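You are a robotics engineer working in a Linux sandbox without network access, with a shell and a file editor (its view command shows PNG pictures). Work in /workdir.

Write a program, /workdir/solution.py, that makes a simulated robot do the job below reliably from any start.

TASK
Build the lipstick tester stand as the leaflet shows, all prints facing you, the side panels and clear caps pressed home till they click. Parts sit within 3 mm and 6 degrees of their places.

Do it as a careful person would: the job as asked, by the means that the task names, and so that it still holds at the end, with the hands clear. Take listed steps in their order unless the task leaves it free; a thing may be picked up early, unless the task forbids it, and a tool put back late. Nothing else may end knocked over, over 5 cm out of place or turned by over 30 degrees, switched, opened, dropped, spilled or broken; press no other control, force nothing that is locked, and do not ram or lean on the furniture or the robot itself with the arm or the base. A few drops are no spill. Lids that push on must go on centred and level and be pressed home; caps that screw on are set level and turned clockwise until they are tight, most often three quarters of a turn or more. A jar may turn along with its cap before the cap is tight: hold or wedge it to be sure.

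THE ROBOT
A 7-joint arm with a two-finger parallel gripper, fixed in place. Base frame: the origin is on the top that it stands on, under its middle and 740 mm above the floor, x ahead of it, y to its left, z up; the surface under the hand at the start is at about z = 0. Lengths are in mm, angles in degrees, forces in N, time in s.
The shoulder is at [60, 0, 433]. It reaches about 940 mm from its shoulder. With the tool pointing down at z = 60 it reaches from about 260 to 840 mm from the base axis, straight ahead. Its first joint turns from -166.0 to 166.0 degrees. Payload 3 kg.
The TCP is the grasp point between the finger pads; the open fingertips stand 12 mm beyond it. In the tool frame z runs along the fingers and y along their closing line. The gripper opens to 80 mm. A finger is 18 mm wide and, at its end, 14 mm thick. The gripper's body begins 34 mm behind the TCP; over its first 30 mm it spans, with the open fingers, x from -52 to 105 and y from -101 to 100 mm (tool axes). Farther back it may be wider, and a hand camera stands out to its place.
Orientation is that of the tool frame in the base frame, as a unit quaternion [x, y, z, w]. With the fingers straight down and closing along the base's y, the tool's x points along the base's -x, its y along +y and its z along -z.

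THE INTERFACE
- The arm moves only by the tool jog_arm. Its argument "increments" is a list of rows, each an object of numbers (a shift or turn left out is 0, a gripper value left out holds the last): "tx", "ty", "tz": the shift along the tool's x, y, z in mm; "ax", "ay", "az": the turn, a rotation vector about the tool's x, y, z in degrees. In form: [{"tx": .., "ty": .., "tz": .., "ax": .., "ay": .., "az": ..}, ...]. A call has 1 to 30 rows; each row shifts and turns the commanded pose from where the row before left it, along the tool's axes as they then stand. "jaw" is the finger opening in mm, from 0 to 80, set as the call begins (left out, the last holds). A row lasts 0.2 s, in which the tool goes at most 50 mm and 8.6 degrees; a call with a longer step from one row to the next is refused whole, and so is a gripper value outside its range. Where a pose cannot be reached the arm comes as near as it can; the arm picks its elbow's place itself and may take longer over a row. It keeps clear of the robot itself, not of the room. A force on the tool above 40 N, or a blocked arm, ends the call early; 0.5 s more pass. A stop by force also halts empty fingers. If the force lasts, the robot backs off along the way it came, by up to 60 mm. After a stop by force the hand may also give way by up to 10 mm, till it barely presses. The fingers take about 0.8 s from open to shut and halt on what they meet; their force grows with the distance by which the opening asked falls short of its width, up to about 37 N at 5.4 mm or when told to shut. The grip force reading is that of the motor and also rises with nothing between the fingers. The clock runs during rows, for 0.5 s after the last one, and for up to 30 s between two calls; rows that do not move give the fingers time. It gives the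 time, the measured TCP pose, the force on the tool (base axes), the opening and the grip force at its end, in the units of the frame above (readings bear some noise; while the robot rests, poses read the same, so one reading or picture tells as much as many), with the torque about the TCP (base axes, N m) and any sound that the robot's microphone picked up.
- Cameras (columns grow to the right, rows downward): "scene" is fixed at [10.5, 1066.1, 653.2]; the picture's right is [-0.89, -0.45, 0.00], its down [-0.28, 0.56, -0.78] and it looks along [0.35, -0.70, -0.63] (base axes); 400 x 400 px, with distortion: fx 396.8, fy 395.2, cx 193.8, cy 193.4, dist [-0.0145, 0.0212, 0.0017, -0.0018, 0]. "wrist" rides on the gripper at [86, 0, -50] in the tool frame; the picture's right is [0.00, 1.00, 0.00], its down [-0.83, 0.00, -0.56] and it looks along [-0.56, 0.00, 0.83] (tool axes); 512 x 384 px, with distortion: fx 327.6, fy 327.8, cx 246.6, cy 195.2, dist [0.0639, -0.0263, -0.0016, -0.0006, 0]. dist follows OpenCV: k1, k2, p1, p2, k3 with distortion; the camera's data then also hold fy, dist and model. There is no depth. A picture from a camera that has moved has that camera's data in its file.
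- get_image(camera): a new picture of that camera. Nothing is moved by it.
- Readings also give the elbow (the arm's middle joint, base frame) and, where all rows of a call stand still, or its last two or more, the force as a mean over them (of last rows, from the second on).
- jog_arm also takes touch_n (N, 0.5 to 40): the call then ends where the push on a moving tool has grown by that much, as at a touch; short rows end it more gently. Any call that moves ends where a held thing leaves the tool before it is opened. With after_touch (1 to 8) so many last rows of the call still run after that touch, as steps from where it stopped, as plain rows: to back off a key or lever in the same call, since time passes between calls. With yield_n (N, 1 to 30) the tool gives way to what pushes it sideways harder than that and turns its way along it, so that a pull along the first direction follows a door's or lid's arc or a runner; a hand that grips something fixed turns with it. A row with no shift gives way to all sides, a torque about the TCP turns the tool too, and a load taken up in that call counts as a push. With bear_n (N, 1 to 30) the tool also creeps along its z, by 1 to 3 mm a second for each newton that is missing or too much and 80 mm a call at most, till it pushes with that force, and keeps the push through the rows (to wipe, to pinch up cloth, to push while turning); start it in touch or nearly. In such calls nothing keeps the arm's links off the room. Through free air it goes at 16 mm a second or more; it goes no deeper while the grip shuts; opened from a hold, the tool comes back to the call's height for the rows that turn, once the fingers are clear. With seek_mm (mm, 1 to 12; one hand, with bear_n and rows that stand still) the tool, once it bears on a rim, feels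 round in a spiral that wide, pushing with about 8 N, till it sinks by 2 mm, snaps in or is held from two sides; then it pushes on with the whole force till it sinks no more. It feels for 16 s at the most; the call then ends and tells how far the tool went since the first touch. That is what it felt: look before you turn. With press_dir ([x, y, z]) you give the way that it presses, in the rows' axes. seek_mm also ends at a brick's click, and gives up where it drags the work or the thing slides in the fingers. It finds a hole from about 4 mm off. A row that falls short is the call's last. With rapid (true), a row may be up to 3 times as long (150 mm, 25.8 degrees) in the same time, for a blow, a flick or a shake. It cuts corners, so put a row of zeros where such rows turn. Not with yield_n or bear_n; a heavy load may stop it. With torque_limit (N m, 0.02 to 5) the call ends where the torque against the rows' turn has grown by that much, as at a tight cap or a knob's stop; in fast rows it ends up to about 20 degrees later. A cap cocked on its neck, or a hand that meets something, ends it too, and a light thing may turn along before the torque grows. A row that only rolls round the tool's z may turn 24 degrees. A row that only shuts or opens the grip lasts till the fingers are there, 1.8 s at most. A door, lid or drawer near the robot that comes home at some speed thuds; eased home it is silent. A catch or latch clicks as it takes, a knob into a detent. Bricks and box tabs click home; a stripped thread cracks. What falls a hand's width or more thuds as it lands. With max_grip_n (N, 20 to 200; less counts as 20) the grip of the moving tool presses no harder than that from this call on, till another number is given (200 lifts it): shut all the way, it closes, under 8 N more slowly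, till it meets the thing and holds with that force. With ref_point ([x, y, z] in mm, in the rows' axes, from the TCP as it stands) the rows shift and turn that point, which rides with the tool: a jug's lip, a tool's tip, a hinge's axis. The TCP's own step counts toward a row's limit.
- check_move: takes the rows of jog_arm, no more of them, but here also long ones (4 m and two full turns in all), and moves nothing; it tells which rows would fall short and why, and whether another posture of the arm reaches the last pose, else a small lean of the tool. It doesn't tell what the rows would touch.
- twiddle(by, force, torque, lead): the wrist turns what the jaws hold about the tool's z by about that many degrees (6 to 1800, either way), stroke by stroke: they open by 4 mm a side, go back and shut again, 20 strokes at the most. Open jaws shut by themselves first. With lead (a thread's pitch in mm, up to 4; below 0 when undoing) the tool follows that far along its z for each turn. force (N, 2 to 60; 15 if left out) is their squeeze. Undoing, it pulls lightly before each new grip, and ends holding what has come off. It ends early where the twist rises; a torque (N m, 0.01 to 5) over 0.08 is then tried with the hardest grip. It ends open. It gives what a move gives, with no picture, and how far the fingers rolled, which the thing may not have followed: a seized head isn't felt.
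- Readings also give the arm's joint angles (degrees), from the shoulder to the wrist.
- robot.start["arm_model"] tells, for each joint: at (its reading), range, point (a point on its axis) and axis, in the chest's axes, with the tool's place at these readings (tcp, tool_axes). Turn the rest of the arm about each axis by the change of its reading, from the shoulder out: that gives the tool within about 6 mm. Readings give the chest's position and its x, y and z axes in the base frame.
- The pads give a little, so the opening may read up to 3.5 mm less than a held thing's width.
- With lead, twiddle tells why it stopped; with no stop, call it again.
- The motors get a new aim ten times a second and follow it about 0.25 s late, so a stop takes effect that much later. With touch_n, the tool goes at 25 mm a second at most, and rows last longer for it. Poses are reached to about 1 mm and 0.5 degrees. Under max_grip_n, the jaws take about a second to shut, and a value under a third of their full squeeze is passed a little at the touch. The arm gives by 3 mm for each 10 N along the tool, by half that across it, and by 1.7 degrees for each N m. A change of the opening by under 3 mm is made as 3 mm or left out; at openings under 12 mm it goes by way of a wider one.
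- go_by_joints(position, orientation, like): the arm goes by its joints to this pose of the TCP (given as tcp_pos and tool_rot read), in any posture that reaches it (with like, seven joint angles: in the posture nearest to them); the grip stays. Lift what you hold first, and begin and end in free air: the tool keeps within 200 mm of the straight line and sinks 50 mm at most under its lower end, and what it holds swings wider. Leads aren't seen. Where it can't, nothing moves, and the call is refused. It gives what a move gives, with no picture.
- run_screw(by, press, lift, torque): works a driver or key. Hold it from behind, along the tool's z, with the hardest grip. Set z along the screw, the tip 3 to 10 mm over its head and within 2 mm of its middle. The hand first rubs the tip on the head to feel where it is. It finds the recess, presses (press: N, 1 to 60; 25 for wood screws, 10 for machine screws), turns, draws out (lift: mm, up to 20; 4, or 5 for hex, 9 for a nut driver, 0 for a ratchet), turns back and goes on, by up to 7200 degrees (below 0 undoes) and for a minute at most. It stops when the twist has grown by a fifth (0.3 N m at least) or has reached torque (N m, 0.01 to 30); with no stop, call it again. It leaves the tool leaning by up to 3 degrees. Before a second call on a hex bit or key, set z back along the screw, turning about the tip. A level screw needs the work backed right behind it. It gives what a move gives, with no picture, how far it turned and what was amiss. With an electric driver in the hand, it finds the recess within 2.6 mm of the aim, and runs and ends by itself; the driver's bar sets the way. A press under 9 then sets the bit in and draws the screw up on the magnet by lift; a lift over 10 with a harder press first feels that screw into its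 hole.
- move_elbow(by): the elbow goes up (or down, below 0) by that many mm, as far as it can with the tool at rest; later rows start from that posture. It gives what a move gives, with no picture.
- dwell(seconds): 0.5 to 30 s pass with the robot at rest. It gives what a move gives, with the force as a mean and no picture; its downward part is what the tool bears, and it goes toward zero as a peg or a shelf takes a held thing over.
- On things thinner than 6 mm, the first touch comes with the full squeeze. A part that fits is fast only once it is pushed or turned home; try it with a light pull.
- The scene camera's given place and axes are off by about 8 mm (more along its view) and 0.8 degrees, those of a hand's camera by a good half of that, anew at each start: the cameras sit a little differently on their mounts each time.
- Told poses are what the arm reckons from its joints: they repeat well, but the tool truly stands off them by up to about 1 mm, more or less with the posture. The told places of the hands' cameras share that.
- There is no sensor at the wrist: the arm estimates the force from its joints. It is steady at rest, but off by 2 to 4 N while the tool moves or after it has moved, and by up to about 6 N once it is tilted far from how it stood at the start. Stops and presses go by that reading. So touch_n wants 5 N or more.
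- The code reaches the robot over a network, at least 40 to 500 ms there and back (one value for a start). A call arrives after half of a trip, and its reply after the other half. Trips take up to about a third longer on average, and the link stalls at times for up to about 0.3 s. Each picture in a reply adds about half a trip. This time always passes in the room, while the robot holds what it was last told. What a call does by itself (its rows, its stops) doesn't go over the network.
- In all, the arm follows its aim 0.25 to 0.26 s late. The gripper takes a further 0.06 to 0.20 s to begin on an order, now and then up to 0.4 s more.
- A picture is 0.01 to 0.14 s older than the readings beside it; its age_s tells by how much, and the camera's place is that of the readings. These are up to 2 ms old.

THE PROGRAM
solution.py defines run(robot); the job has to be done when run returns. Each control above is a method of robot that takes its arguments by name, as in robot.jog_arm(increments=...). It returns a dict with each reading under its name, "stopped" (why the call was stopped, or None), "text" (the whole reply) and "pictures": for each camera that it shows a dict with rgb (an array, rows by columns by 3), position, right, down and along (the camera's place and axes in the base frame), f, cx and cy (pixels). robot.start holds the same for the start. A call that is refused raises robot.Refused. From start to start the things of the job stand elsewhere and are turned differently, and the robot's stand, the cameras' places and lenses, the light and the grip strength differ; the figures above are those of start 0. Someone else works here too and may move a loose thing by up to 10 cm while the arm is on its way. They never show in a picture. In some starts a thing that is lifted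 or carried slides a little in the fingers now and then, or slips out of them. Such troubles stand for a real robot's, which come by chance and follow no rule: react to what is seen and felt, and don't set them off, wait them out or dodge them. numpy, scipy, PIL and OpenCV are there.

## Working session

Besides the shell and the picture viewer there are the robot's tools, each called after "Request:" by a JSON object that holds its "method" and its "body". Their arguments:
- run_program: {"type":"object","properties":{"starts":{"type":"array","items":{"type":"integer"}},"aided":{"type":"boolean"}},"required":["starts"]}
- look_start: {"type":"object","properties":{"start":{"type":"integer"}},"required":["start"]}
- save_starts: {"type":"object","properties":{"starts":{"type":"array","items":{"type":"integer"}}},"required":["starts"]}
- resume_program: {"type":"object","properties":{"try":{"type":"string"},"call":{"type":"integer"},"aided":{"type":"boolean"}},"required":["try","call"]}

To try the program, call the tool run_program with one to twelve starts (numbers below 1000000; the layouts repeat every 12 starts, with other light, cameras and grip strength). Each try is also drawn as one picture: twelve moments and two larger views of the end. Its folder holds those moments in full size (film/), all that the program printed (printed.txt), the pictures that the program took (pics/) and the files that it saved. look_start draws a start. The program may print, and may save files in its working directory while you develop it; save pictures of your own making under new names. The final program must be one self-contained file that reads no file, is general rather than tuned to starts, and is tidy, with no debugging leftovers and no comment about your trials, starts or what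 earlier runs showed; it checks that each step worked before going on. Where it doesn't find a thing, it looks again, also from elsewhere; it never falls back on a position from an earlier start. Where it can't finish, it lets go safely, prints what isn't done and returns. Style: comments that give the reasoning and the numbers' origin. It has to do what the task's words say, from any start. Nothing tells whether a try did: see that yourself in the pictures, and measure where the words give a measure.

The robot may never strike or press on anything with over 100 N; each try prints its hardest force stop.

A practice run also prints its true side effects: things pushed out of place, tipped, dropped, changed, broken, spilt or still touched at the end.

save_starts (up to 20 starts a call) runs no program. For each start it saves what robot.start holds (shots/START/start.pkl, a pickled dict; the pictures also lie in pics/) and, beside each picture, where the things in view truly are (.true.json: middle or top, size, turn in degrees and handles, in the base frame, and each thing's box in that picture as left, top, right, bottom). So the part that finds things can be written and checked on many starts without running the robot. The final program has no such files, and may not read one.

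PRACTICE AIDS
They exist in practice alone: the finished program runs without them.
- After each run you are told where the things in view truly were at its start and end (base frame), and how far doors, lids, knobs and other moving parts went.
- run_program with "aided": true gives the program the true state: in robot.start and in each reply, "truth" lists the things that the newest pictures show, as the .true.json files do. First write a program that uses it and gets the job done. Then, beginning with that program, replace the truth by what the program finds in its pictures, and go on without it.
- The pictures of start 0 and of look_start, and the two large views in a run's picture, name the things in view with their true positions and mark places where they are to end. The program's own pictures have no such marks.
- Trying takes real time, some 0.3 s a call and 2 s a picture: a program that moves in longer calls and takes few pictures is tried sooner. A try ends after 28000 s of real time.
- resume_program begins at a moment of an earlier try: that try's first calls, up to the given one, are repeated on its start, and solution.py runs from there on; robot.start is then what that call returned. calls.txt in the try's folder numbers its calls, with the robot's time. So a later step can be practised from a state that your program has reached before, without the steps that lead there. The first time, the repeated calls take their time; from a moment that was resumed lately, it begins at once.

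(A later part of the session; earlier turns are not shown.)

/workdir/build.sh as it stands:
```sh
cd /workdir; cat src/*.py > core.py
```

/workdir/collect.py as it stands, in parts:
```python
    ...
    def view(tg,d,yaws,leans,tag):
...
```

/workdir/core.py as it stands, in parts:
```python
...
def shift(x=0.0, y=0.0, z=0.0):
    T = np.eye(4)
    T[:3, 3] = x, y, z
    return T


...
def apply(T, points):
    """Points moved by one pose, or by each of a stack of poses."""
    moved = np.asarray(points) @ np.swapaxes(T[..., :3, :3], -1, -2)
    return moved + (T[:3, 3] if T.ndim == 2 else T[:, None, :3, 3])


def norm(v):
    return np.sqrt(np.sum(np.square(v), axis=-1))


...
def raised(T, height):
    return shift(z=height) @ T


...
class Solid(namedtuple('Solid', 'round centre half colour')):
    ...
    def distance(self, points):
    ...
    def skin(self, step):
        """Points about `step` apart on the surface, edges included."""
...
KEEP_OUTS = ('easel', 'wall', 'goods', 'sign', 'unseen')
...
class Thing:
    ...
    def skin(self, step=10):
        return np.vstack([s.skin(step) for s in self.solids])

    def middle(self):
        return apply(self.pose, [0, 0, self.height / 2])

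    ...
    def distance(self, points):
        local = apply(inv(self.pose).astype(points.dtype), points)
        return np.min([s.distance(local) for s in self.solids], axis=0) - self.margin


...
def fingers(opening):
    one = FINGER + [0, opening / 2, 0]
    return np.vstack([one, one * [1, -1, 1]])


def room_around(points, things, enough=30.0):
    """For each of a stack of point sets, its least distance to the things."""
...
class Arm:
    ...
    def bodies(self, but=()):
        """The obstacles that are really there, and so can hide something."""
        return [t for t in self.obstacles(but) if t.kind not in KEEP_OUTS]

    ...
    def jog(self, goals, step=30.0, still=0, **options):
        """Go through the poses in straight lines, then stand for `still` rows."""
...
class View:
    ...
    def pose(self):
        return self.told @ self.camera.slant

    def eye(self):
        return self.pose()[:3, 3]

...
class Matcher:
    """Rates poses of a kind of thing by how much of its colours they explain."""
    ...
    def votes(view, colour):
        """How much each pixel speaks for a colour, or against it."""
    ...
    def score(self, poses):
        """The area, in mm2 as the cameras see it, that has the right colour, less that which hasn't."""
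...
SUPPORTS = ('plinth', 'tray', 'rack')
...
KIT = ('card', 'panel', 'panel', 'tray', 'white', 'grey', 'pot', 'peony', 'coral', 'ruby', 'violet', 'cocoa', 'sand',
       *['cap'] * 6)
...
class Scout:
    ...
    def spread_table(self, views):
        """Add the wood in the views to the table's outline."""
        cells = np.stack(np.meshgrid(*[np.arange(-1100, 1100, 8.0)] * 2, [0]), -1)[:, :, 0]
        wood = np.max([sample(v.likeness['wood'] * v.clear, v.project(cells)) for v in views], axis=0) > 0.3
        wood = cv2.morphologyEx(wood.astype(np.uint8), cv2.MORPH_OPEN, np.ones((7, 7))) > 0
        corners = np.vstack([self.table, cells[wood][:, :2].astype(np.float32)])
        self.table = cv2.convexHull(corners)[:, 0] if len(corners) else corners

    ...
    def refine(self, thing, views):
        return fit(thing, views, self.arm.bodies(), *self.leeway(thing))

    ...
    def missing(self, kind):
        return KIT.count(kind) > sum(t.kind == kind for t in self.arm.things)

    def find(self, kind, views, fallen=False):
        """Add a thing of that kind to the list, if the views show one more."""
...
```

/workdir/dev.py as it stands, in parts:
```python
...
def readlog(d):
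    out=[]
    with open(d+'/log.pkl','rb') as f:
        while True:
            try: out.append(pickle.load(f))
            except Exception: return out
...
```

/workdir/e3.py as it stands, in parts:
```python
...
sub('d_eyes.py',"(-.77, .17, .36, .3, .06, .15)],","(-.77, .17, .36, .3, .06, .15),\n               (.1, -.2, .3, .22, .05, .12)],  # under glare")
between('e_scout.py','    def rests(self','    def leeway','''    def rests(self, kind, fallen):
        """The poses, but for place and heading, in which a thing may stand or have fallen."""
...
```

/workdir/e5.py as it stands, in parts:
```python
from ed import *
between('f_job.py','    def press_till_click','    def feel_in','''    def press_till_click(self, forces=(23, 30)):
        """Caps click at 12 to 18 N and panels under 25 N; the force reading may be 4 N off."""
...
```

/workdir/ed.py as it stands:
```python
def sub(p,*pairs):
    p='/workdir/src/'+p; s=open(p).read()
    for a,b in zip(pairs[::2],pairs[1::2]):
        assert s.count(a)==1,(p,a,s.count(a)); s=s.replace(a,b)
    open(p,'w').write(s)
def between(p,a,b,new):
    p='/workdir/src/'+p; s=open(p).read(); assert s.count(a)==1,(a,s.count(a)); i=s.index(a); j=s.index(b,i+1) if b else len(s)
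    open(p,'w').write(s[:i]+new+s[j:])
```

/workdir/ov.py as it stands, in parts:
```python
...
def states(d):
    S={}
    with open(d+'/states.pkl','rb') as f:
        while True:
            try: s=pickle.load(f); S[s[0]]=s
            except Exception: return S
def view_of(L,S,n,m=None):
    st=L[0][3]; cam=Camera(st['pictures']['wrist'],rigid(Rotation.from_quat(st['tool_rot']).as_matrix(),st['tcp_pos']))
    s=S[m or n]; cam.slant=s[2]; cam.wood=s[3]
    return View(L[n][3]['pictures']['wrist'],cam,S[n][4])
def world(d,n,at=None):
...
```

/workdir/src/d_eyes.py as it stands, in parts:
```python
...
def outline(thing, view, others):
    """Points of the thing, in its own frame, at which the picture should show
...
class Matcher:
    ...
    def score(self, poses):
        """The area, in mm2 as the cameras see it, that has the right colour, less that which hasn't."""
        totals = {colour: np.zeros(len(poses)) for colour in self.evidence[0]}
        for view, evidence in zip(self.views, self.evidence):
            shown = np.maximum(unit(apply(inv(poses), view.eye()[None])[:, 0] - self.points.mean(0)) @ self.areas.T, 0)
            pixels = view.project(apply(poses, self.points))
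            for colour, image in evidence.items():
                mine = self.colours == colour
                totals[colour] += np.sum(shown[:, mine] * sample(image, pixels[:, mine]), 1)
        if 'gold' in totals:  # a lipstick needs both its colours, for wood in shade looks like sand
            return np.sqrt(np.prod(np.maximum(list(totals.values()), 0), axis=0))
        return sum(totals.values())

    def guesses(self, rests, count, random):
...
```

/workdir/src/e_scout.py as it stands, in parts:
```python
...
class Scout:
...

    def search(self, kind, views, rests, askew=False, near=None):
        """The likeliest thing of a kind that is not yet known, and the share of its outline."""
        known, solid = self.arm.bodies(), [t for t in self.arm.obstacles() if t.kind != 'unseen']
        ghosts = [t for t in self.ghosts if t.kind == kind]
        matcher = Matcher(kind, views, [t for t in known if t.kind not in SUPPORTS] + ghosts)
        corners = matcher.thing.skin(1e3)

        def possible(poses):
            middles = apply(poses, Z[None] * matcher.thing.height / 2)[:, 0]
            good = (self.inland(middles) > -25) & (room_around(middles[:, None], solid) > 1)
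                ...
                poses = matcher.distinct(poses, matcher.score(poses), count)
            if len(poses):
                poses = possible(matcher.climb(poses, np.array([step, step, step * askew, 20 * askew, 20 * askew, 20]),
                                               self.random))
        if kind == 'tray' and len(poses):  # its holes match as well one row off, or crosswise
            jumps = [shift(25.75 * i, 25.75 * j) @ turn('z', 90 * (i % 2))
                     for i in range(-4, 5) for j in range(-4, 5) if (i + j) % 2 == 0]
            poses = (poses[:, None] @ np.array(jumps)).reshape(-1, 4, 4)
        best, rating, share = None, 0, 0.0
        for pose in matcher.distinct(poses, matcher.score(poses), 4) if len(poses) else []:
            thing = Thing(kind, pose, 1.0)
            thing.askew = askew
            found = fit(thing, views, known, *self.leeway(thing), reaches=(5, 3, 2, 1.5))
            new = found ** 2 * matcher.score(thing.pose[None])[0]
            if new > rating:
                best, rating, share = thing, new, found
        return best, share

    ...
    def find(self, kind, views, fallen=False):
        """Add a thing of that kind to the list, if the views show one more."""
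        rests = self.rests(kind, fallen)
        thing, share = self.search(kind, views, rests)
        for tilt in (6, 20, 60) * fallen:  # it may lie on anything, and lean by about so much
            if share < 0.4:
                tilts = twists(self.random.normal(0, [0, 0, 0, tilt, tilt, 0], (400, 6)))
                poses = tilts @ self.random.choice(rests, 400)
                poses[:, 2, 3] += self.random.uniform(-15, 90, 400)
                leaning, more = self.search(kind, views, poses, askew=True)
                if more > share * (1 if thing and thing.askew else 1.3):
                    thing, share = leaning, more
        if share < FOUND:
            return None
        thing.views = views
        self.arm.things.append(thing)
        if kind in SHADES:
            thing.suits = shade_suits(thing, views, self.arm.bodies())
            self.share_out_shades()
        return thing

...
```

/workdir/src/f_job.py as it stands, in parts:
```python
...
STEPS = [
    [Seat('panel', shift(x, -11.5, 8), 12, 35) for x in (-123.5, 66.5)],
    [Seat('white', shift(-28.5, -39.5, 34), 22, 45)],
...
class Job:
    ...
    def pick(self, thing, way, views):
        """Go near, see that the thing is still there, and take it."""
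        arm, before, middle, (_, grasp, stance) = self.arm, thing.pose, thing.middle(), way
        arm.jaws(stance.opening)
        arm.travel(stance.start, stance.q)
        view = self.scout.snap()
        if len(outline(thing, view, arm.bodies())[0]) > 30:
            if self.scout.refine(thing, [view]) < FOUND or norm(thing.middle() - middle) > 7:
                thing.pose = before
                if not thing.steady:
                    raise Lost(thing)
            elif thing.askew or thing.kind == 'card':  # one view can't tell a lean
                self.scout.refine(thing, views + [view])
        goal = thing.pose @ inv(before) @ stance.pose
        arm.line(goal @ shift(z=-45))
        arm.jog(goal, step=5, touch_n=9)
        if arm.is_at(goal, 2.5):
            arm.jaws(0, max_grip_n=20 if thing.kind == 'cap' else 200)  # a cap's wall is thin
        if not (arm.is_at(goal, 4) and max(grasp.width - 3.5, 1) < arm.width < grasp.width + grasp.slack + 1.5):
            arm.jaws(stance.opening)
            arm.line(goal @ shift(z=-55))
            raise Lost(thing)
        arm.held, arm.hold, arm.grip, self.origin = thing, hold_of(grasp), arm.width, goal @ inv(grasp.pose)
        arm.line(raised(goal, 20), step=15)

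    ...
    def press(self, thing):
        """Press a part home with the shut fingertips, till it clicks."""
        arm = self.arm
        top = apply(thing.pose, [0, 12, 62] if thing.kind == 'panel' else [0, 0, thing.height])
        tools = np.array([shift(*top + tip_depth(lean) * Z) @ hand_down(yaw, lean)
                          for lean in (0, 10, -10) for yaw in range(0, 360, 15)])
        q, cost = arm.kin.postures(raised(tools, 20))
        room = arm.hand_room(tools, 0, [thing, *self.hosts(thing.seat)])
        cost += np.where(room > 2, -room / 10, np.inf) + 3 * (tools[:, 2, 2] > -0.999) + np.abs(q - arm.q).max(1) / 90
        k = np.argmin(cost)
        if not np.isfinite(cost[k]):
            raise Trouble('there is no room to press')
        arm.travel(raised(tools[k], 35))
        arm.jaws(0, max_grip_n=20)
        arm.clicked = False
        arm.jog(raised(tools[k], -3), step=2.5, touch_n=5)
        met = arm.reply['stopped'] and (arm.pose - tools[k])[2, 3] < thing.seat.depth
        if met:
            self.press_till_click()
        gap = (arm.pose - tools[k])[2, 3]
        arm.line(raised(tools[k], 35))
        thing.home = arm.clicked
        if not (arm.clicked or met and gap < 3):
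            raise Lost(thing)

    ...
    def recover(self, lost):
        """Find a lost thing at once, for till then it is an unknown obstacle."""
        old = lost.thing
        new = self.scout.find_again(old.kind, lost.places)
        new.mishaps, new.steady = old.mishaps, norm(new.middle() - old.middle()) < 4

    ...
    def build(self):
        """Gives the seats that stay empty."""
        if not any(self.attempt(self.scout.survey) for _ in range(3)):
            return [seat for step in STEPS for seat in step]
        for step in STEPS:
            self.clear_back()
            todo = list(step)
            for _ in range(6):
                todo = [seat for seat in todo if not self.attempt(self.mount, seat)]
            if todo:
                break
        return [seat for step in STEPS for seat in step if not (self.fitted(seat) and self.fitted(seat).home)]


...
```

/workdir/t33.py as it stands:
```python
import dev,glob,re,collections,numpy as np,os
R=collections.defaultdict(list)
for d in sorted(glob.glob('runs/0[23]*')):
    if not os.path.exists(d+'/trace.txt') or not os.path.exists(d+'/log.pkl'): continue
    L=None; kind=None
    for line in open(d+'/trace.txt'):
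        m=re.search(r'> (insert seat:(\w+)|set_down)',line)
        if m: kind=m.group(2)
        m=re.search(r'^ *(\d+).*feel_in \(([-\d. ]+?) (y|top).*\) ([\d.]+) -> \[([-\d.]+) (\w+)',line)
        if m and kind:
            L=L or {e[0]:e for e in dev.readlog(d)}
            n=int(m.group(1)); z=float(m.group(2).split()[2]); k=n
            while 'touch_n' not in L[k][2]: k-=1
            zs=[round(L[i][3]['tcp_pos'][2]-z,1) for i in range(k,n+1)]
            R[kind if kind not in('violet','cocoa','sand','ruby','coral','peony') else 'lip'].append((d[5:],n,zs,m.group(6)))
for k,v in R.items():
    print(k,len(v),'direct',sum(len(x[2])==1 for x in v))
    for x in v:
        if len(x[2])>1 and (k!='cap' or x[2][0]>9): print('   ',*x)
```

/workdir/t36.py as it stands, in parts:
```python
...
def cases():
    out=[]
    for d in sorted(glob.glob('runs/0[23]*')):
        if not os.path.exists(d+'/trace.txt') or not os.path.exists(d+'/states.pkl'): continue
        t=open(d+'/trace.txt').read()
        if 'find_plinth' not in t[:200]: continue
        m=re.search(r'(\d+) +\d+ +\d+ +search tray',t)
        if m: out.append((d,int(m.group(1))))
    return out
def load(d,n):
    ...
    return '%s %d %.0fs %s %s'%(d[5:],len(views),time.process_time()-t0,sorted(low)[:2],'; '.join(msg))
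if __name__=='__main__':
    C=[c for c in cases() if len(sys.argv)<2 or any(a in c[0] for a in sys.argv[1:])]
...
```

```bash
cd /workdir && cat t27.py; cat > t41.py <<'E'
# false finds: with all parts known, search for one more
import t36,dev,sys,numpy as np,ov,time
from core import *
from multiprocessing import Pool
def one(c):
    d,n=c; j,views=t36.load(d,n); sc=j.scout
    for kind in dict.fromkeys(KIT):
        while sc.missing(kind) and sc.find(kind,views): pass
    sc.arm.things=[t for t in sc.arm.things if t.kind!='unseen']
    shares={}; s0=sc.search
    def s(*a,**k):
        r=s0(*a,**k); shares[id(r[0])]=r[1]; return r
    sc.search=s; msg=[]
    for vs in (views[3:9],views[-5:-2]):
        for kind in sys.argv[1].split(','):
            sc.share_out_shades=lambda:0
            t=sc.find(kind,vs,True)
            if t:
                sc.arm.things.remove(t); near=min([(o.distance(apply(t.pose,t.skin())).min(),o.kind) for o in sc.arm.bodies()])
                m=Matcher(kind,vs,[o for o in sc.arm.bodies() if o.kind not in SUPPORTS])
                msg.append('%s%s(%.0f,%.0f,%.0f) sh%.2f sc%.0f %s %.0f'%(kind,'*'*t.askew,*t.middle(),shares[id(t)],m.score(t.pose[None])[0],near[1],near[0]))
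    return d[5:]+' '+'; '.join(msg)
if __name__=='__main__':
    C=[c for c in t36.cases() if any(a in c[0] for a in sys.argv[2:])]
    with Pool(2) as p:
        for r in p.imap(one,C): print(r,flush=True)
E
export OMP_NUM_THREADS=1; time python3 t41.py cap,sand,white,grey,panel,pot,ruby 035 031 030 028_start8 027_start9
```

```text
import sys,ov,core,time,numpy as np,tracer
from core import *
C=[('030_start3','grey',(354,358,361)),('030_start3','panel',(89,94,99)),('030_start3','panel',(121,125,131)),('030_start7','panel',(213,217,221)),('030_start7','panel',(103,107,110)),('030_start7','panel',(184,189,193))]
for d,k,ns in C:
    d='runs/'+d; j,L,S=ov.world(d,ns[-1]); V=[ov.view_of(L,S,n) for n in ns]
    for rep in range(4):
        t0=time.time(); t=j.scout.find(k,V,True)
        if t: j.arm.things.remove(t); print(d,ns,tracer.fmt(t),t.middle().round(),t.askew,'%.2f'%j.scout.refine(t,V),'%.1fs'%(time.time()-t0))
        else: print(d,ns,None)
027_start9 cap*(253,-534,90) sh0.33 sc318 leaflet -4; white(871,-387,9) sh0.18 sc2699 cap 29; cap(856,-591,10) sh0.19 sc114 leaflet 170; sand(657,-267,30) sh0.21 sc112 tray 1; white(874,-383,17) sh0.27 sc3037 cap 36
028_start8 cap*(603,-244,104) sh0.27 sc363 leaflet 14; white*(732,452,113) sh0.25 sc1951 cap 45; grey(1000,235,9) sh0.23 sc3552 coral 76; panel*(234,-251,83) sh0.47 sc401 card 75; cap(595,-203,10) sh0.22 sc628 leaflet 19; white(725,511,17) sh0.23 sc2389 cap 38; grey(278,409,9) sh0.25 sc1523 white 39; pot*(602,427,84) sh0.24 sc828 cocoa 70
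030_start3 cap*(152,-610,98) sh0.30 sc471 leaflet 4; panel*(-105,-345,50) sh0.37 sc382 rack 49; cap*(128,-561,99) sh0.17 sc397 leaflet 17; white(775,-582,17) sh0.41 sc212 cap 50; grey(776,-700,17) sh0.40 sc145 cocoa 88; panel*(-106,-313,67) sh0.38 sc689 rack 57
030_start7 cap(760,33,10) sh0.25 sc138 violet 144; white(-5,-607,9) sh0.42 sc1997 leaflet -0; panel*(-108,-340,40) sh0.30 sc416 rack 11; cap(5,-625,22) sh0.25 sc272 leaflet 86; white(-30,-595,17) sh0.67 sc260 leaflet 13; panel*(-99,-312,83) sh0.43 sc497 rack 29; pot*(17,-540,53) sh0.17 sc504 leaflet -5
031_start36 cap*(688,759,31) sh0.22 sc299 cap 205; white(155,771,9) sh0.22 sc2698 sand 35; white*(676,-71,66) sh0.22 sc6289 leaflet 144; grey(147,-71,17) sh0.17 sc49 mount -30
031_start37 cap*(565,-425,80) sh0.24 sc376 leaflet 134; white(941,295,9) sh0.19 sc3396 sand 33; grey(383,523,9) sh0.21 sc5586 cap 103; panel(173,-162,58) sh0.20 sc380 mount 1; cap*(558,-270,83) sh0.24 sc115 leaflet -6; white*(549,-456,47) sh0.29 sc4270 leaflet 114; panel*(221,-234,49) sh0.23 sc745 rack 63
035_start38 cap(247,458,10) sh0.21 sc65 pot 181; white(749,559,17) sh0.18 sc1948 cap 29; grey*(686,619,16) sh0.19 sc7608 cap 55; panel*(258,-165,63) sh0.45 sc293 rack 44; sand*(700,269,19) sh0.21 sc120 tray -9; panel*(225,-169,42) sh0.45 sc733 rack 31
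035_start40 cap(704,525,10) sh0.27 sc438 cap 57; white(905,330,17) sh0.23 sc4651 peony 32; panel*(253,-229,75) sh0.34 sc246 rack 52; cap*(560,-387,82) sh0.19 sc588 leaflet 89; white*(499,-454,79) sh0.22 sc2651 leaflet 80; panel*(221,-247,41) sh0.32 sc798 rack 39
035_start41 cap*(579,154,47) sh0.20 sc535 leaflet 4; white(453,41,35) sh0.39 sc3 rack -8; grey(170,775,17) sh0.25 sc4611 cap 9; panel*(347,-112,100) sh0.47 sc463 rack 68; white*(677,-58,82) sh0.20 sc4426 leaflet 167; grey*(476,155,51) sh0.19 sc101 plinth 5; panel*(320,-100,82) sh0.20 sc552 rack 51
035_start42 cap*(987,126,60) sh0.24 sc210 peony 114; white(657,503,9) sh0.28 sc3192 cap 47; panel*(174,-243,44) sh0.46 sc480 rack 18; cap*(526,-342,94) sh0.19 sc423 leaflet 94; sand*(611,188,41) sh0.24 sc104 tray 6; grey*(453,-44,89) sh0.18 sc39 plinth -9; panel(114,-148,3) sh0.24 sc730 rack -4
real	3m13.585s
user	6m8.137s
sys	0m5.732s
```

```bash
cd /workdir && python3 - <<'E'
from ed import *
between('d_eyes.py',"    @staticmethod\n    def votes","    def score",'''    def votes(self, view, colour):
        """How much each pixel speaks for a colour, or against it."""
        likeness = view.likeness[colour]
        if self.thing.kind in ('cap', 'white', 'grey'):  # a patch far wider than these is the floor or a counter
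            half = int(3.6 * self.thing.solids[0].half[1] * view.focal[0] / view.eye()[2])
            likeness = likeness - cv2.medianBlur(np.uint8(255 * likeness), 2 * min(half, 120) + 1) / np.float32(255)
        return likeness - (0.1 if colour == 'gold' else 0.35)  # gold mirrors, so that little of it need look so

''')
E
sh build.sh; cat > t42.py <<'E'
# score ratios of true finds
import t36,dev,sys,numpy as np,ov,time,re,glob,os,collections
from core import *
from multiprocessing import Pool
def ratio(t,vs,others):
    m=Matcher(t.kind,vs,[o for o in others if o.kind not in SUPPORTS and o is not t]); return m.score(t.pose[None])[0]/(norm(m.areas).sum()/4)
def one(c):
    d,n=c; j,views=t36.load(d,n); S=ov.states(d); later=[k for k in S if k>n]
    if not later: return []
    T=[Thing(k,p) for k,p in S[min(later)][1] if k not in KEEP_OUTS]
    return [(t.kind,ratio(t,views,T),ratio(t,views[3:9],T)) for t in T if t.kind in KIT+('leaflet','plinth')]
def again(c):
    d,kind,ns=c; j,L,S=ov.world(d,ns[-1]); vs=[ov.view_of(L,S,n) for n in ns]; sc=j.scout
    if len(sc.table)<3: sc.spread_table(vs)
    sc.share_out_shades=lambda:0; t=sc.find(kind,vs,True)
    if not t: return '%s %s %s None'%(d[5:],kind,ns)
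    sc.arm.things.remove(t); near=min([(o.distance(apply(t.pose,t.skin())).min(),o.kind) for o in sc.arm.bodies()])
    return '%s %s %s%s(%.0f,%.0f,%.0f) sh%.2f r%.2f %s %.0f low %.0f'%(d[5:],ns,kind,'*'*t.askew,*t.middle(),sc.refine(t,vs),ratio(t,vs,sc.arm.bodies()),near[1],near[0],apply(t.pose,t.skin())[:,2].min())
def events():
    E=[]
    for d in sorted(glob.glob('runs/0[23]*')):
        if not os.path.exists(d+'/states.pkl') or d[5:8]<'029': continue
        t=open(d+'/trace.txt').read()
        for m in re.finditer(r'> find_again (\w+) \[\[.*\n.*search \w+ \[((?:V\d+ ?)+)\]',t): E.append((d,m.group(1),[int(x[1:]) for x in m.group(2).split()]))
    return E
if __name__=='__main__':
  with Pool(2) as p:
    if 'survey' in sys.argv:
        R=collections.defaultdict(list)
        for r in p.imap(one,t36.cases()):
            for k,*x in r: R[k].append(x)
        for k,v in R.items(): print(k,np.percentile(v,[0,5,50],axis=0).T.round(2).tolist())
    for r in p.imap(again,events()): print(r,flush=True)
E
export OMP_NUM_THREADS=1; time python3 t42.py survey
```

```text
plinth [[17.01, 18.11, 20.08], [3.88, 4.42, 5.56]]
leaflet [[1.14, 1.34, 2.19], [0.35, 0.41, 0.68]]
card [[0.57, 0.71, 1.04], [0.02, 0.04, 0.36]]
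tray [[7.42, 7.54, 9.69], [5.24, 5.37, 6.13]]
white [[6.78, 8.07, 13.68], [3.94, 4.96, 6.31]]
grey [[6.0, 7.25, 19.49], [3.78, 4.21, 7.46]]
pot [[1.11, 1.21, 2.0], [0.0, 0.4, 1.1]]
violet [[0.13, 0.15, 0.43], [0.08, 0.12, 0.3]]
cocoa [[0.3, 0.34, 0.77], [0.15, 0.18, 0.36]]
ruby [[0.1, 0.12, 0.49], [0.0, 0.05, 0.19]]
coral [[0.15, 0.2, 0.66], [0.0, 0.06, 0.29]]
peony [[0.19, 0.24, 0.54], [0.04, 0.11, 0.24]]
cap [[0.53, 1.19, 2.39], [0.23, 0.91, 1.32]]
panel [[0.52, 0.68, 1.53], [0.15, 0.21, 0.45]]
sand [[0.08, 0.14, 0.66], [0.0, 0.08, 0.31]]
029_start2 [555, 559, 564] cap(473,280,10) sh0.48 r1.51 pot 109 low 0
029_start2 [750, 754, 758] cap(445,483,10) sh0.43 r1.86 tray 167 low 0
029_start2 [851, 856, 860] card(661,59,104) sh0.46 r0.28 plinth -6 low 4
029_start3 [642, 646, 649] pot(209,-67,20) sh0.61 r1.13 mount 38 low -0
030_start3 [89, 94, 99] panel(473,-379,58) sh0.27 r0.78 plinth -4 low 16
030_start3 [121, 125, 131] panel*(286,-273,22) sh0.41 r1.88 grey -0 low 18
030_start3 [151, 155, 158] panel*(286,-273,22) sh0.32 r1.96 grey -1 low 18
030_start3 [242, 246, 252] panel(419,18,3) sh0.51 r2.82 sand 84 low -0
030_start3 [303, 308, 311] white(347,-195,9) sh0.66 r6.33 grey 14 low 0
030_start3 [354, 358, 361] grey*(384,-410,101) sh0.57 r2.04 panel 0 low 92
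030_start7 [75, 80, 83] panel*(458,-357,52) sh0.48 r0.78 plinth -10 low 8
030_start7 [103, 107, 110] panel*(193,-341,23) sh0.41 r2.32 plinth -0 low 20
030_start7 [184, 189, 193] panel(331,-356,23) sh0.41 r2.30 plinth 0 low 20
030_start7 [213, 217, 221] panel*(636,-196,19) sh0.39 r1.30 tray -2 low -1
031_start36 [436, 440, 444] cap(62,616,10) sh0.34 r1.70 pot 104 low 0
031_start36 [681, 685, 691] cap(19,464,10) sh0.41 r1.85 pot 87 low -0
031_start37 [524, 528, 532] cap(517,361,10) sh0.35 r1.96 tray 77 low 0
035_start38 [636, 641, 645] cap(448,357,10) sh0.34 r1.90 pot 120 low 0
035_start40 [182, 186, 189] panel*(389,-100,57) sh0.39 r0.81 rack -11 low 15
035_start41 [74, 80, 83] panel(331,17,58) sh0.36 r0.73 rack -10 low 16
035_start41 [138, 142, 146] panel(396,278,58) sh0.21 r0.54 plinth -4 low 16
035_start41 [186, 191, 195] panel*(406,465,58) sh0.48 r0.90 plinth -10 low 9
035_start41 [206, 210, 216] panel(396,276,58) sh0.23 r0.44 plinth -4 low 16
035_start41 [569, 573, 578] cap(171,469,10) sh0.35 r1.47 tray 52 low 0
035_start41 [606, 610, 614] cap(13,548,10) sh0.28 r1.82 cap 142 low 0
035_start41 [731, 735, 739] cap(341,712,10) sh0.31 r1.41 tray 13 low 0
035_start42 cap [636, 641, 646] None
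real	1m0.128s
user	1m52.944s
sys	0m4.040s
```

```bash
cd /workdir && python3 - <<'E'
from ed import *
sub('d_eyes.py','''        """The area, in mm2 as the cameras see it, that has the right colour, less that which hasn't."""
''','''        """The area, as the cameras see it, that has the right colour, less that which hasn't. The
        measure is the thing's mean silhouette, which is a quarter of its surface."""
''','''        if 'gold' in totals:  # a lipstick needs both its colours, for wood in shade looks like sand
            return np.sqrt(np.prod(np.maximum(list(totals.values()), 0), axis=0))
        return sum(totals.values())
''','''        if 'gold' in totals:  # a lipstick needs both its colours, for wood in shade looks like sand
            totals = {'both': 2.3 * np.sqrt(np.prod(np.maximum(list(totals.values()), 0), axis=0))}
        return 4 * sum(totals.values()) / norm(self.areas).sum()
''')
sub('e_scout.py','''        best, rating, share = None, 0, 0.0
''','''        best, rating, share = None, 0, 0.0
        supports = [t for t in known if t.kind != 'leaflet']  # its pictures of the parts would seem to lie on it
''','''            new = found ** 2 * matcher.score(thing.pose[None])[0]
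            if new > rating:
                best, rating, share = thing, new, found
''','''            score, points = matcher.score(thing.pose[None])[0], apply(thing.pose, thing.skin(8))
            afloat = askew and min(points[:, 2].min(), room_around(points[None], supports)[0]) > 6
            if score > least and found ** 2 * score > rating and not afloat:
                best, rating, share = thing, found ** 2 * score, found
''','''    def search(self, kind, views, rests, askew=False, near=None):
        """The likeliest thing of a kind that is not yet known, and the share of its outline."""''',
'''    def search(self, kind, views, rests, askew=False, near=None, least=0.0):
        """The likeliest thing of a kind that is not yet known and scores `least` or more, and the share of its outline."""''',
'''        thing, share = self.search(kind, views, rests)
''','''        least = 0.3 * fallen  # among so many poses some fit by chance, but with little of the right colour
        thing, share = self.search(kind, views, rests, least=least)
''','askew=True)','askew=True, least=least)')
E
sh build.sh; sed -i 's/sc%.0f/sc%.2f/' t41.py; sed -i 's#/(norm(m.areas).sum()/4)##' t42.py; export OMP_NUM_THREADS=1; time python3 t41.py cap,sand,white,grey,panel,pot,ruby 035 031 030 028_start8 027_start9; python3 t42.py | cut -c1-90
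```

```text
027_start9 white*(141,-654,55) sh0.19 sc1.14 leaflet 61; grey*(838,-165,39) sh0.26 sc0.33 cap 6; white(874,-430,17) sh0.27 sc1.57 cap 63
028_start8 cap(594,-202,10) sh0.22 sc0.71 leaflet 18; sand*(622,265,14) sh0.18 sc0.33 tray -9; white(711,478,9) sh0.25 sc0.69 cap -3; grey(254,386,9) sh0.22 sc0.71 white 39; pot*(672,527,31) sh0.19 sc0.37 cap 36
030_start3 white*(721,-689,80) sh0.18 sc0.31 leaflet 74; grey(774,-176,17) sh0.26 sc0.76 cap 30
030_start7 white(775,-143,9) sh0.18 sc0.76 cocoa 17; cap(5,-625,22) sh0.25 sc0.32 leaflet 85; white*(14,-508,53) sh0.24 sc0.49 rack -9
031_start36 cap*(694,763,25) sh0.23 sc0.30 cap 209; white(134,771,9) sh0.17 sc0.36 violet 35; grey(557,771,9) sh0.23 sc0.45 cap 71; white*(667,-50,72) sh0.23 sc0.77 leaflet 65
031_start37 white*(727,496,27) sh0.19 sc0.98 cap 17; grey(720,513,17) sh0.23 sc0.78 cap 13
035_start38 white(749,559,17) sh0.18 sc0.88 cap 29
035_start40 cap(709,520,10) sh0.28 sc0.42 cap 57; white(833,402,17) sh0.21 sc1.79 ruby 24
035_start41 grey(305,775,17) sh0.25 sc0.57 cap 8
035_start42 white(694,466,9) sh0.27 sc1.61 cocoa 43; grey(504,-34,27) sh0.16 sc0.96 plinth -2
029_start2 [555, 559, 564] cap(473,280,10) sh0.48 r1.51 pot 109 low 0
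029_start2 [750, 754, 758] cap(445,483,10) sh0.43 r1.86 tray 167 low 0
029_start2 [851, 856, 860] card*(676,60,131) sh0.17 r0.36 plinth -1 low 25
029_start3 [642, 646, 649] pot(209,-67,20) sh0.61 r1.13 mount 38 low -0
030_start3 [89, 94, 99] panel(473,-379,58) sh0.27 r0.78 plinth -4 low 16
030_start3 [121, 125, 131] panel*(286,-273,22) sh0.41 r1.88 grey -0 low 18
030_start3 [151, 155, 158] panel*(286,-273,22) sh0.32 r1.96 grey -1 low 18
030_start3 [242, 246, 252] panel(419,18,3) sh0.51 r2.82 sand 84 low -0
030_start3 [303, 308, 311] white(347,-195,9) sh0.66 r6.33 grey 14 low 0
030_start3 [354, 358, 361] grey*(384,-410,101) sh0.57 r2.04 panel 0 low 92
030_start7 [75, 80, 83] panel*(458,-357,52) sh0.48 r0.78 plinth -10 low 8
030_start7 [103, 107, 110] panel*(193,-341,23) sh0.41 r2.32 plinth -0 low 20
030_start7 [184, 189, 193] panel(331,-356,23) sh0.41 r2.30 plinth 0 low 20
030_start7 [213, 217, 221] panel*(636,-196,19) sh0.39 r1.30 tray -2 low -1
031_start36 [436, 440, 444] cap(62,616,10) sh0.34 r1.70 pot 104 low 0
031_start36 [681, 685, 691] cap(19,464,10) sh0.41 r1.85 pot 87 low -0
031_start37 [524, 528, 532] cap(517,361,10) sh0.35 r1.96 tray 77 low 0
035_start38 [636, 641, 645] cap(448,357,10) sh0.34 r1.90 pot 120 low 0
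035_start40 [182, 186, 189] panel*(389,-100,57) sh0.39 r0.81 rack -11 low 15
035_start41 [74, 80, 83] panel(331,17,58) sh0.36 r0.73 rack -10 low 16
035_start41 [138, 142, 146] panel(396,278,58) sh0.21 r0.54 plinth -4 low 16
035_start41 [186, 191, 195] panel*(406,465,58) sh0.48 r0.90 plinth -10 low 9
035_start41 [206, 210, 216] panel(396,276,58) sh0.23 r0.44 plinth -4 low 16
035_start41 [569, 573, 578] cap(171,469,10) sh0.35 r1.47 tray 52 low 0
035_start41 [606, 610, 614] cap(13,548,10) sh0.28 r1.82 cap 142 low 0
035_start41 [731, 735, 739] cap(341,712,10) sh0.31 r1.41 tray 13 low 0
035_start42 cap [636, 641, 646] None
real	3m24.792s
user	6m26.569s
sys	0m6.062s
```

```bash
cd /workdir && python3 - <<'E'
from ed import *
sub('e_scout.py','''        best, rating, share = None, 0, 0.0
''','''        best, rating, share = None, least, 0.0
''','''            score, points = matcher.score(thing.pose[None])[0], apply(thing.pose, thing.skin(8))
''','''            new, points = found ** 2 * matcher.score(thing.pose[None])[0], apply(thing.pose, thing.skin(8))
''','''            if score > least and found ** 2 * score > rating and not afloat:
                best, rating, share = thing, found ** 2 * score, found
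''','''            if new > rating and not afloat:
                best, rating, share = thing, new, found
''','''"""The likeliest thing of a kind that is not yet known and scores `least` or more, and the share of its outline."""''',
'''"""The likeliest thing of a kind that is not yet known, and the share of its outline.
        It is rated by outline and colour, and has to beat `least`."""''',
'''        least = 0.3 * fallen  # among so many poses some fit by chance, but with little of the right colour
''','''        least = 0.035 * fallen  # among so many poses some fit by chance; true ones rate 0.06 to 3
''')
sub('f_job.py','''            elif thing.askew or thing.kind == 'card':  # one view can't tell a lean
''','''            elif thing.askew or not thing.round:  # one view can't tell a lean, nor much along a thin part
''','''shift(x, -11.5, 8)''','''shift(x, -12, 8)''',
'''        top = apply(thing.pose, [0, 12, 62] if thing.kind == 'panel' else [0, 0, thing.height])
''','''        top = apply(thing.pose, [0, 6, 62] if thing.kind == 'panel' else [0, 0, thing.height])
''','''        cost += np.where(room > 2, -room / 10, np.inf) + 3 * (tools[:, 2, 2] > -0.999) + np.abs(q - arm.q).max(1) / 90
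''','''        free = (room > 2) & (room_around(apply(raised(tools, 6), fingers(0)), [thing]) > 3)  # a panel has a post
        cost += np.where(free, -room / 10, np.inf) + 3 * (tools[:, 2, 2] > -0.999) + np.abs(q - arm.q).max(1) / 90
''','''        old = lost.thing
''','''        old, arm = lost.thing, self.arm
        arm.jog(raised(arm.pose, 3))  # a drop may be told only now, and would end the next move
''','''            for _ in range(6):
                todo''','''            for _ in range(10):
                todo''')
E
sh build.sh; sed -n 1,200p droptest.py
```

```text
# dev: drop each of the chosen kinds once on its way, to practise the recovery
import core,tracer,numpy as np
from core import *
def run(robot,kinds=('panel','panel','white','grey'),steps=3):
    g=np.random.default_rng(int(abs(robot.start['pictures']['wrist']['f'])*1000)); todo=list(kinds); del core.STEPS[steps:]
    insert=Job.insert; seen=set()
    def ins(s,seat):
        arm=s.arm; t=arm.held
        if t.kind in todo and id(seat) not in seen:
            todo.remove(t.kind); seen.add(id(seat)); where=g.choice(['lift','mid','mid','hover'])
            st=s.planner.stances(t,[s.pose_of(seat)],[Grasp(inv(arm.hold),arm.grip,0)],seat.rise,s.hosts(seat))[0][0]
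            if where=='lift': arm.line(raised(arm.pose,g.uniform(20,60)))
            elif where=='hover': arm.travel(st.start,st.q)
            else:
                lift,stops=arm.route(st.start,st.q)
                if lift: arm.line(raised(arm.pose,lift))
                path=np.vstack([np.linspace(a,b,10) for a,b in zip(stops,stops[1:])]); k=int(g.uniform(0.25,0.85)*len(path))
                for q in stops[1:k//10+1]: arm.swing(q)
                arm.swing(path[k])
            arm.held=None; arm.jog(arm.aim@shift(*g.normal(0,6,2)),jaw=arm.width+25.,still=5); print('DROP',t.kind,where,arm.pose[:3,3].round())
            raise Lost(t,[arm.pose[:3,3]])
        insert(s,seat)
    Job.insert=ins; Job.clear_back=lambda s:None
    tracer.run(robot)
```

```bash
cd /workdir && python3 - <<'E'
from ed import *
sub('f_job.py',"elif thing.askew or not thing.round:","elif thing.askew or thing.kind in ('panel', 'card'):")
E
sh build.sh; cat solution.py; python3 -m pyflakes core.py
```

```text
import sys; sys.path.insert(0,'/workdir')
from tracer import run
python3.13: No module named pyflakes
```

Request:
{"method": "run_program", "body": {"starts": [43,44,45,46]}}

```text
start 43: the program ran to its end; ended at 1254 s after 694 calls; force stops 0; side effects: none; picture: runs/036_start43/film.png
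truly, at the start (base frame, mm): lipstick stand plinth middle [334.0, -370.0, 10.0], turned -180.0 degrees; white tier bar middle [363.0, -180.0, 9.0], turned 177.0 degrees; ruby tester lipstick middle [716.0, -413.0, 38.0], turned 45.0 degrees; coral tester lipstick middle [505.0, -468.0, 38.0], turned 179.0 degrees; peony tester lipstick middle [665.0, -546.0, 38.0], turned 161.0 degrees; grey tier bar middle [338.0, -258.0, 9.0], turned 179.0 degrees; violet tester lipstick middle [706.0, -140.0, 38.0], turned -160.0 degrees; cocoa tester lipstick middle [728.0, -191.0, 38.0], turned 140.0 degrees; sand tester lipstick middle [464.0, -108.0, 38.0], turned -170.0 degrees; header card middle [43.0, -389.0, 104.0], turned 180.0 degrees; applicator pot middle [181.0, -100.0, 27.0], turned 122.0 degrees; stepped side panel middle [83.0, -282.0, 58.0], turned 180.0 degrees; stepped side panel middle [3.0, -282.0, 58.0], turned 180.0 degrees; clear lipstick cap middle [262.0, -129.0, 11.0], turned -170.0 degrees; clear lipstick cap middle [725.0, -337.0, 11.0], turned 113.0 degrees; clear lipstick cap middle [614.0, -81.0, 11.0], turned 132.0 degrees
truly, at the end (base frame, mm): lipstick stand plinth middle [334.0, -370.0, 10.0], turned -180.0 degrees; white tier bar middle [363.0, -330.0, 43.0], turned -180.0 degrees; ruby tester lipstick middle [418.0, -330.0, 76.0], turned 173.0 degrees; coral tester lipstick middle [363.0, -331.0, 76.0], turned -37.0 degrees; peony tester lipstick middle [308.0, -331.0, 76.0], turned 105.0 degrees; grey tier bar middle [363.0, -386.0, 79.0], turned -180.0 degrees; violet tester lipstick middle [418.0, -386.0, 112.0], turned 87.0 degrees; cocoa tester lipstick middle [363.0, -387.0, 112.0], turned -35.0 degrees; sand tester lipstick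 middle [308.0, -387.0, 112.0], turned 167.0 degrees; header card middle [363.0, -431.0, 106.0], turned -180.0 degrees; applicator pot middle [222.0, -344.0, 37.0], turned -130.0 degrees; stepped side panel middle [267.0, -358.0, 50.0], turned -180.0 degrees; stepped side panel middle [457.0, -357.0, 50.0], turned -180.0 degrees; clear lipstick cap middle [418.0, -386.0, 132.0], turned -30.0 degrees; clear lipstick cap middle [308.0, -331.0, 96.0], turned -179.0 degrees; clear lipstick cap middle [308.0, -387.0, 132.0], turned -119.0 degrees
Trying again: no grasp of the cap has room.
The stand is built.
calls 694 time 1253.7 cpu 183
plinth (334.5 -370.6 0.0 y-179.7)

start 44: the program ran to its end; ended at 1290 s after 698 calls; force stops 0; side effects: none; picture: runs/036_start44/film.png
truly, at the start (base frame, mm): lipstick stand plinth middle [574.0, 61.0, 10.0], turned -132.0 degrees; white tier bar middle [348.0, 247.0, 9.0], turned -64.0 degrees; ruby tester lipstick middle [799.0, 151.0, 38.0], turned -147.0 degrees; coral tester lipstick middle [873.0, 215.0, 38.0], turned 163.0 degrees; peony tester lipstick middle [735.0, 74.0, 38.0], turned -136.0 degrees; grey tier bar middle [244.0, 83.0, 9.0], turned 34.0 degrees; violet tester lipstick middle [437.0, 108.0, 38.0], turned -81.0 degrees; cocoa tester lipstick middle [498.0, 392.0, 38.0], turned 115.0 degrees; sand tester lipstick middle [520.0, 222.0, 38.0], turned 37.0 degrees; header card middle [406.0, -155.0, 104.0], turned -139.0 degrees; applicator pot middle [496.0, -224.0, 27.0], turned -2.0 degrees; stepped side panel middle [366.0, -48.0, 58.0], turned -139.0 degrees; stepped side panel middle [306.0, -101.0, 58.0], turned -139.0 degrees; clear lipstick cap middle [499.0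, 160.0, 11.0], turned -117.0 degrees; clear lipstick cap middle [730.0, 271.0, 27.0], turned -135.0 degrees; clear lipstick cap middle [553.0, 297.0, 11.0], turned 154.0 degrees
truly, at the end (base frame, mm): lipstick stand plinth middle [574.0, 61.0, 10.0], turned -132.0 degrees; white tier bar middle [564.0, 110.0, 43.0], turned -132.0 degrees; ruby tester lipstick middle [601.0, 151.0, 76.0], turned -43.0 degrees; coral tester lipstick middle [565.0, 110.0, 76.0], turned 115.0 degrees; peony tester lipstick middle [527.0, 70.0, 76.0], turned 64.0 degrees; grey tier bar middle [606.0, 72.0, 79.0], turned -132.0 degrees; violet tester lipstick middle [643.0, 113.0, 112.0], turned -79.0 degrees; cocoa tester lipstick middle [606.0, 72.0, 112.0], turned -73.0 degrees; sand tester lipstick middle [570.0, 31.0, 112.0], turned 25.0 degrees; header card middle [639.0, 41.0, 106.0], turned -132.0 degrees; applicator pot middle [480.0, -3.0, 37.0], turned -178.0 degrees; stepped side panel middle [521.0, 20.0, 50.0], turned -132.0 degrees; stepped side panel middle [648.0, 161.0, 50.0], turned -132.0 degrees; clear lipstick cap middle [643.0, 113.0, 132.0], turned 3.0 degrees; clear lipstick cap middle [570.0, 31.0, 132.0], turned -58.0 degrees; clear lipstick cap middle [606.0, 72.0, 132.0], turned -45.0 degrees
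Looking again: the white is not where it should be.
The stand is built.
calls 698 time 1288.9 cpu 195
plinth (574.0 61.5 0.0 y-132.1)

start 45: the program ran to its end; ended at 1162 s after 675 calls; force stops 0; side effects: none; picture: runs/036_start45/film.png
truly, at the start (base frame, mm): lipstick stand plinth middle [447.0, -331.0, 10.0], turned 180.0 degrees; white tier bar middle [418.0, -118.0, 9.0], turned 178.0 degrees; ruby tester lipstick middle [693.0, -38.0, 38.0], turned 80.0 degrees; coral tester lipstick middle [622.0, -156.0, 38.0], turned -180.0 degrees; peony tester lipstick middle [467.0, -28.0, 38.0], turned -63.0 degrees; grey tier bar middle [396.0, -199.0, 9.0], turned 173.0 degrees; violet tester lipstick middle [551.0, -179.0, 38.0], turned -73.0 degrees; cocoa tester lipstick middle [603.0, -204.0, 38.0], turned -25.0 degrees; sand tester lipstick middle [689.0, -405.0, 38.0], turned -99.0 degrees; header card middle [138.0, -390.0, 104.0], turned 179.0 degrees; applicator pot middle [261.0, -25.0, 27.0], turned -179.0 degrees; stepped side panel middle [180.0, -284.0, 58.0], turned 179.0 degrees; stepped side panel middle [100.0, -282.0, 58.0], turned 179.0 degrees; clear lipstick cap middle [815.0, -264.0, 11.0], turned -125.0 degrees; clear lipstick cap middle [567.0, -444.0, 11.0], turned 7.0 degrees; clear lipstick cap middle [629.0, -391.0, 11.0], turned -32.0 degrees
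truly, at the end (base frame, mm): lipstick stand plinth middle [447.0, -331.0, 10.0], turned 180.0 degrees; white tier bar middle [476.0, -290.0, 43.0], turned 180.0 degrees; ruby tester lipstick middle [531.0, -291.0, 76.0], turned 88.0 degrees; coral tester lipstick middle [475.0, -291.0, 76.0], turned -41.0 degrees; peony tester lipstick middle [421.0, -290.0, 76.0], turned 76.0 degrees; grey tier bar middle [475.0, -347.0, 79.0], turned 180.0 degrees; violet tester lipstick middle [531.0, -348.0, 112.0], turned 19.0 degrees; cocoa tester lipstick middle [476.0, -348.0, 112.0], turned 135.0 degrees; sand tester lipstick middle [421.0, -348.0, 112.0], turned 100.0 degrees; header card middle [475.0, -393.0, 106.0], turned 180.0 degrees; applicator pot middle [335.0, -303.0, 37.0], turned 9.0 degrees; stepped side panel middle [380.0, -319.0, 50.0], turned 180.0 degrees; stepped side panel middle [570.0, -319.0, 50.0], turned 180.0 degrees; clear lipstick cap middle [421.0, -290.0, 96.0], turned 89.0 degrees; clear lipstick cap middle [476.0, -348.0, 132.0], turned -91.0 degrees; clear lipstick cap middle [421.0, -348.0, 132.0], turned -70.0 degrees
Looking again: the panel is not where it should be.
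The stand is built.
calls 675 time 1161.9 cpu 172
plinth (448.0 -330.0 -0.0 y179.9)

start 46: the program ran to its end; ended at 1308 s after 679 calls; force stops 0; side effects: none; picture: runs/036_start46/film.png
truly, at the start (base frame, mm): lipstick stand plinth middle [501.0, -29.0, 10.0], turned -137.0 degrees; white tier bar middle [233.0, 122.0, 9.0], turned -128.0 degrees; ruby tester lipstick middle [734.0, 120.0, 38.0], turned 172.0 degrees; coral tester lipstick middle [476.0, 179.0, 38.0], turned 65.0 degrees; peony tester lipstick middle [635.0, -49.0, 38.0], turned -54.0 degrees; grey tier bar middle [419.0, 49.0, 9.0], turned -133.0 degrees; violet tester lipstick middle [511.0, 211.0, 38.0], turned 90.0 degrees; cocoa tester lipstick middle [563.0, 351.0, 38.0], turned 93.0 degrees; sand tester lipstick middle [824.0, 88.0, 38.0], turned 85.0 degrees; header card middle [354.0, -259.0, 104.0], turned -126.0 degrees; applicator pot middle [254.0, -8.0, 27.0], turned -150.0 degrees; stepped side panel middle [291.0, -164.0, 58.0], turned -126.0 degrees; stepped side panel middle [244.0, -229.0, 58.0], turned -126.0 degrees; clear lipstick cap middle [688.0, 64.0, 11.0], turned -144.0 degrees; clear lipstick cap middle [644.0, 418.0, 11.0], turned -169.0 degrees; clear lipstick cap middle [372.0, 252.0, 11.0], turned 46.0 degrees
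truly, at the end (base frame, mm): lipstick stand plinth middle [501.0, -29.0, 10.0], turned -137.0 degrees; white tier bar middle [495.0, 21.0, 43.0], turned -137.0 degrees; ruby tester lipstick middle [535.0, 58.0, 76.0], turned 103.0 degrees; coral tester lipstick middle [495.0, 21.0, 76.0], turned -172.0 degrees; peony tester lipstick middle [455.0, -17.0, 76.0], turned -39.0 degrees; grey tier bar middle [534.0, -21.0, 79.0], turned -137.0 degrees; violet tester lipstick middle [574.0, 16.0, 112.0], turned 61.0 degrees; cocoa tester lipstick middle [534.0, -21.0, 112.0], turned 50.0 degrees; sand tester lipstick middle [494.0, -59.0, 112.0], turned 121.0 degrees; header card middle [564.0, -55.0, 106.0], turned -137.0 degrees; applicator pot middle [402.0, -86.0, 37.0], turned -150.0 degrees; stepped side panel middle [583.0, 64.0, 50.0], turned -137.0 degrees; stepped side panel middle [445.0, -66.0, 50.0], turned -137.0 degrees; clear lipstick cap middle [494.0, -59.0, 132.0], turned -74.0 degrees; clear lipstick cap middle [495.0, 21.0, 96.0], turned 147.0 degrees; clear lipstick cap middle [574.0, 16.0, 132.0], turned -4.0 degrees
The stand is built.
calls 679 time 1307.8 cpu 188
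plinth (501.9 -28.8 0.0 y-136.9)
```

```bash
cd /workdir; ls runs/036_start43 runs/036_start43/film; python3 - <<'E'
import cv2,dev,numpy as np
ims=[]
for s in (43,44,45,46):
    L=dev.readlog(f'runs/036_start{s}'); ims.append([e[3]['pictures']['wrist']['rgb'] for e in L if e[1]=='get_image'][-1])
cv2.imwrite('v/a.png',np.vstack([np.hstack(ims[:2]),np.hstack(ims[2:])])[...,::-1])
E
python3 - <<'E'
import re
s=open('/workdir/t33.py').read().replace("'runs/0[23]*'","'runs/'+__import__('sys').argv[1]+'*'"); open('/workdir/t33.py','w').write(s)
E
python3 t33.py 036 | cut -c1-80 | head -60
```

```text
runs/036_start43:
calls.txt
film
film.png
log.pkl
pics
printed.txt
refused.txt
solution.py
states.pkl
trace.txt

runs/036_start43/film:
00_0s.png
01_43s.png
02_97s.png
03_142s.png
04_206s.png
05_292s.png
06_446s.png
07_615s.png
08_803s.png
09_938s.png
10_1097s.png
11_1254s.png
panel 8 direct 4
    036_start43 103 [9.8, 9.0, -0.4] True
    036_start44 83 [11.2, 9.9, 1.1] True
    036_start45 170 [10.4, 1.7] True
    036_start46 112 [9.7, 0.0] True
white 4 direct 1
    036_start43 161 [19.6, 0.6] True
    036_start45 200 [22.8, 21.7, 2.5] True
    036_start46 141 [19.5, 0.5] True
grey 4 direct 2
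    036_start44 200 [19.8, -0.4] True
    036_start45 232 [20.0, 0.9] True
lip 25 direct 10
    036_start43 235 [10.6, -0.7] True
    036_start43 259 [12.9, 5.8, -1.0] True
    036_start43 288 [11.3, -1.0] True
    036_start43 317 [12.0, -0.7] True
    036_start43 349 [12.6, -0.7] True
    036_start44 299 [11.2, -0.6] True
    036_start45 283 [11.5, -0.9] True
    036_start45 310 [11.6, -0.7] True
    036_start45 395 [16.2, 16.0, 2.3] True
    036_start46 223 [12.1, -1.0] True
    036_start46 249 [12.4, -1.1] True
    036_start46 279 [12.3, -0.4] True
    036_start46 311 [11.4, -0.8] True
    036_start46 339 [23.7, 23.3, 20.2] False
    036_start46 355 [20.4, 20.2, 4.4] True
cap 24 direct 12
    036_start43 401 [20.2, 19.7, 1.6] True
    036_start43 457 [20.8, 3.2, 1.4] True
    036_start44 461 [19.6, 0.9] True
    036_start45 424 [21.2, 20.8, 1.3] True
    036_start45 448 [20.8, 20.6, 2.3] True
    036_start45 492 [20.0, 19.7, 0.4] True
    036_start45 613 [20.8, 20.2, 0.9] True
    036_start46 528 [20.4, 1.6] True
    036_start46 612 [21.6, 3.4, 3.2] True
pot 4 direct 2
    036_start43 652 [8.8, 0.2] True
    036_start45 638 [9.9, 9.6, 0.0] True
card 4 direct 2
    036_start44 690 [11.5, 10.8, -0.6] True
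    036_start45 666 [13.0, 12.0, -0.1] True
```

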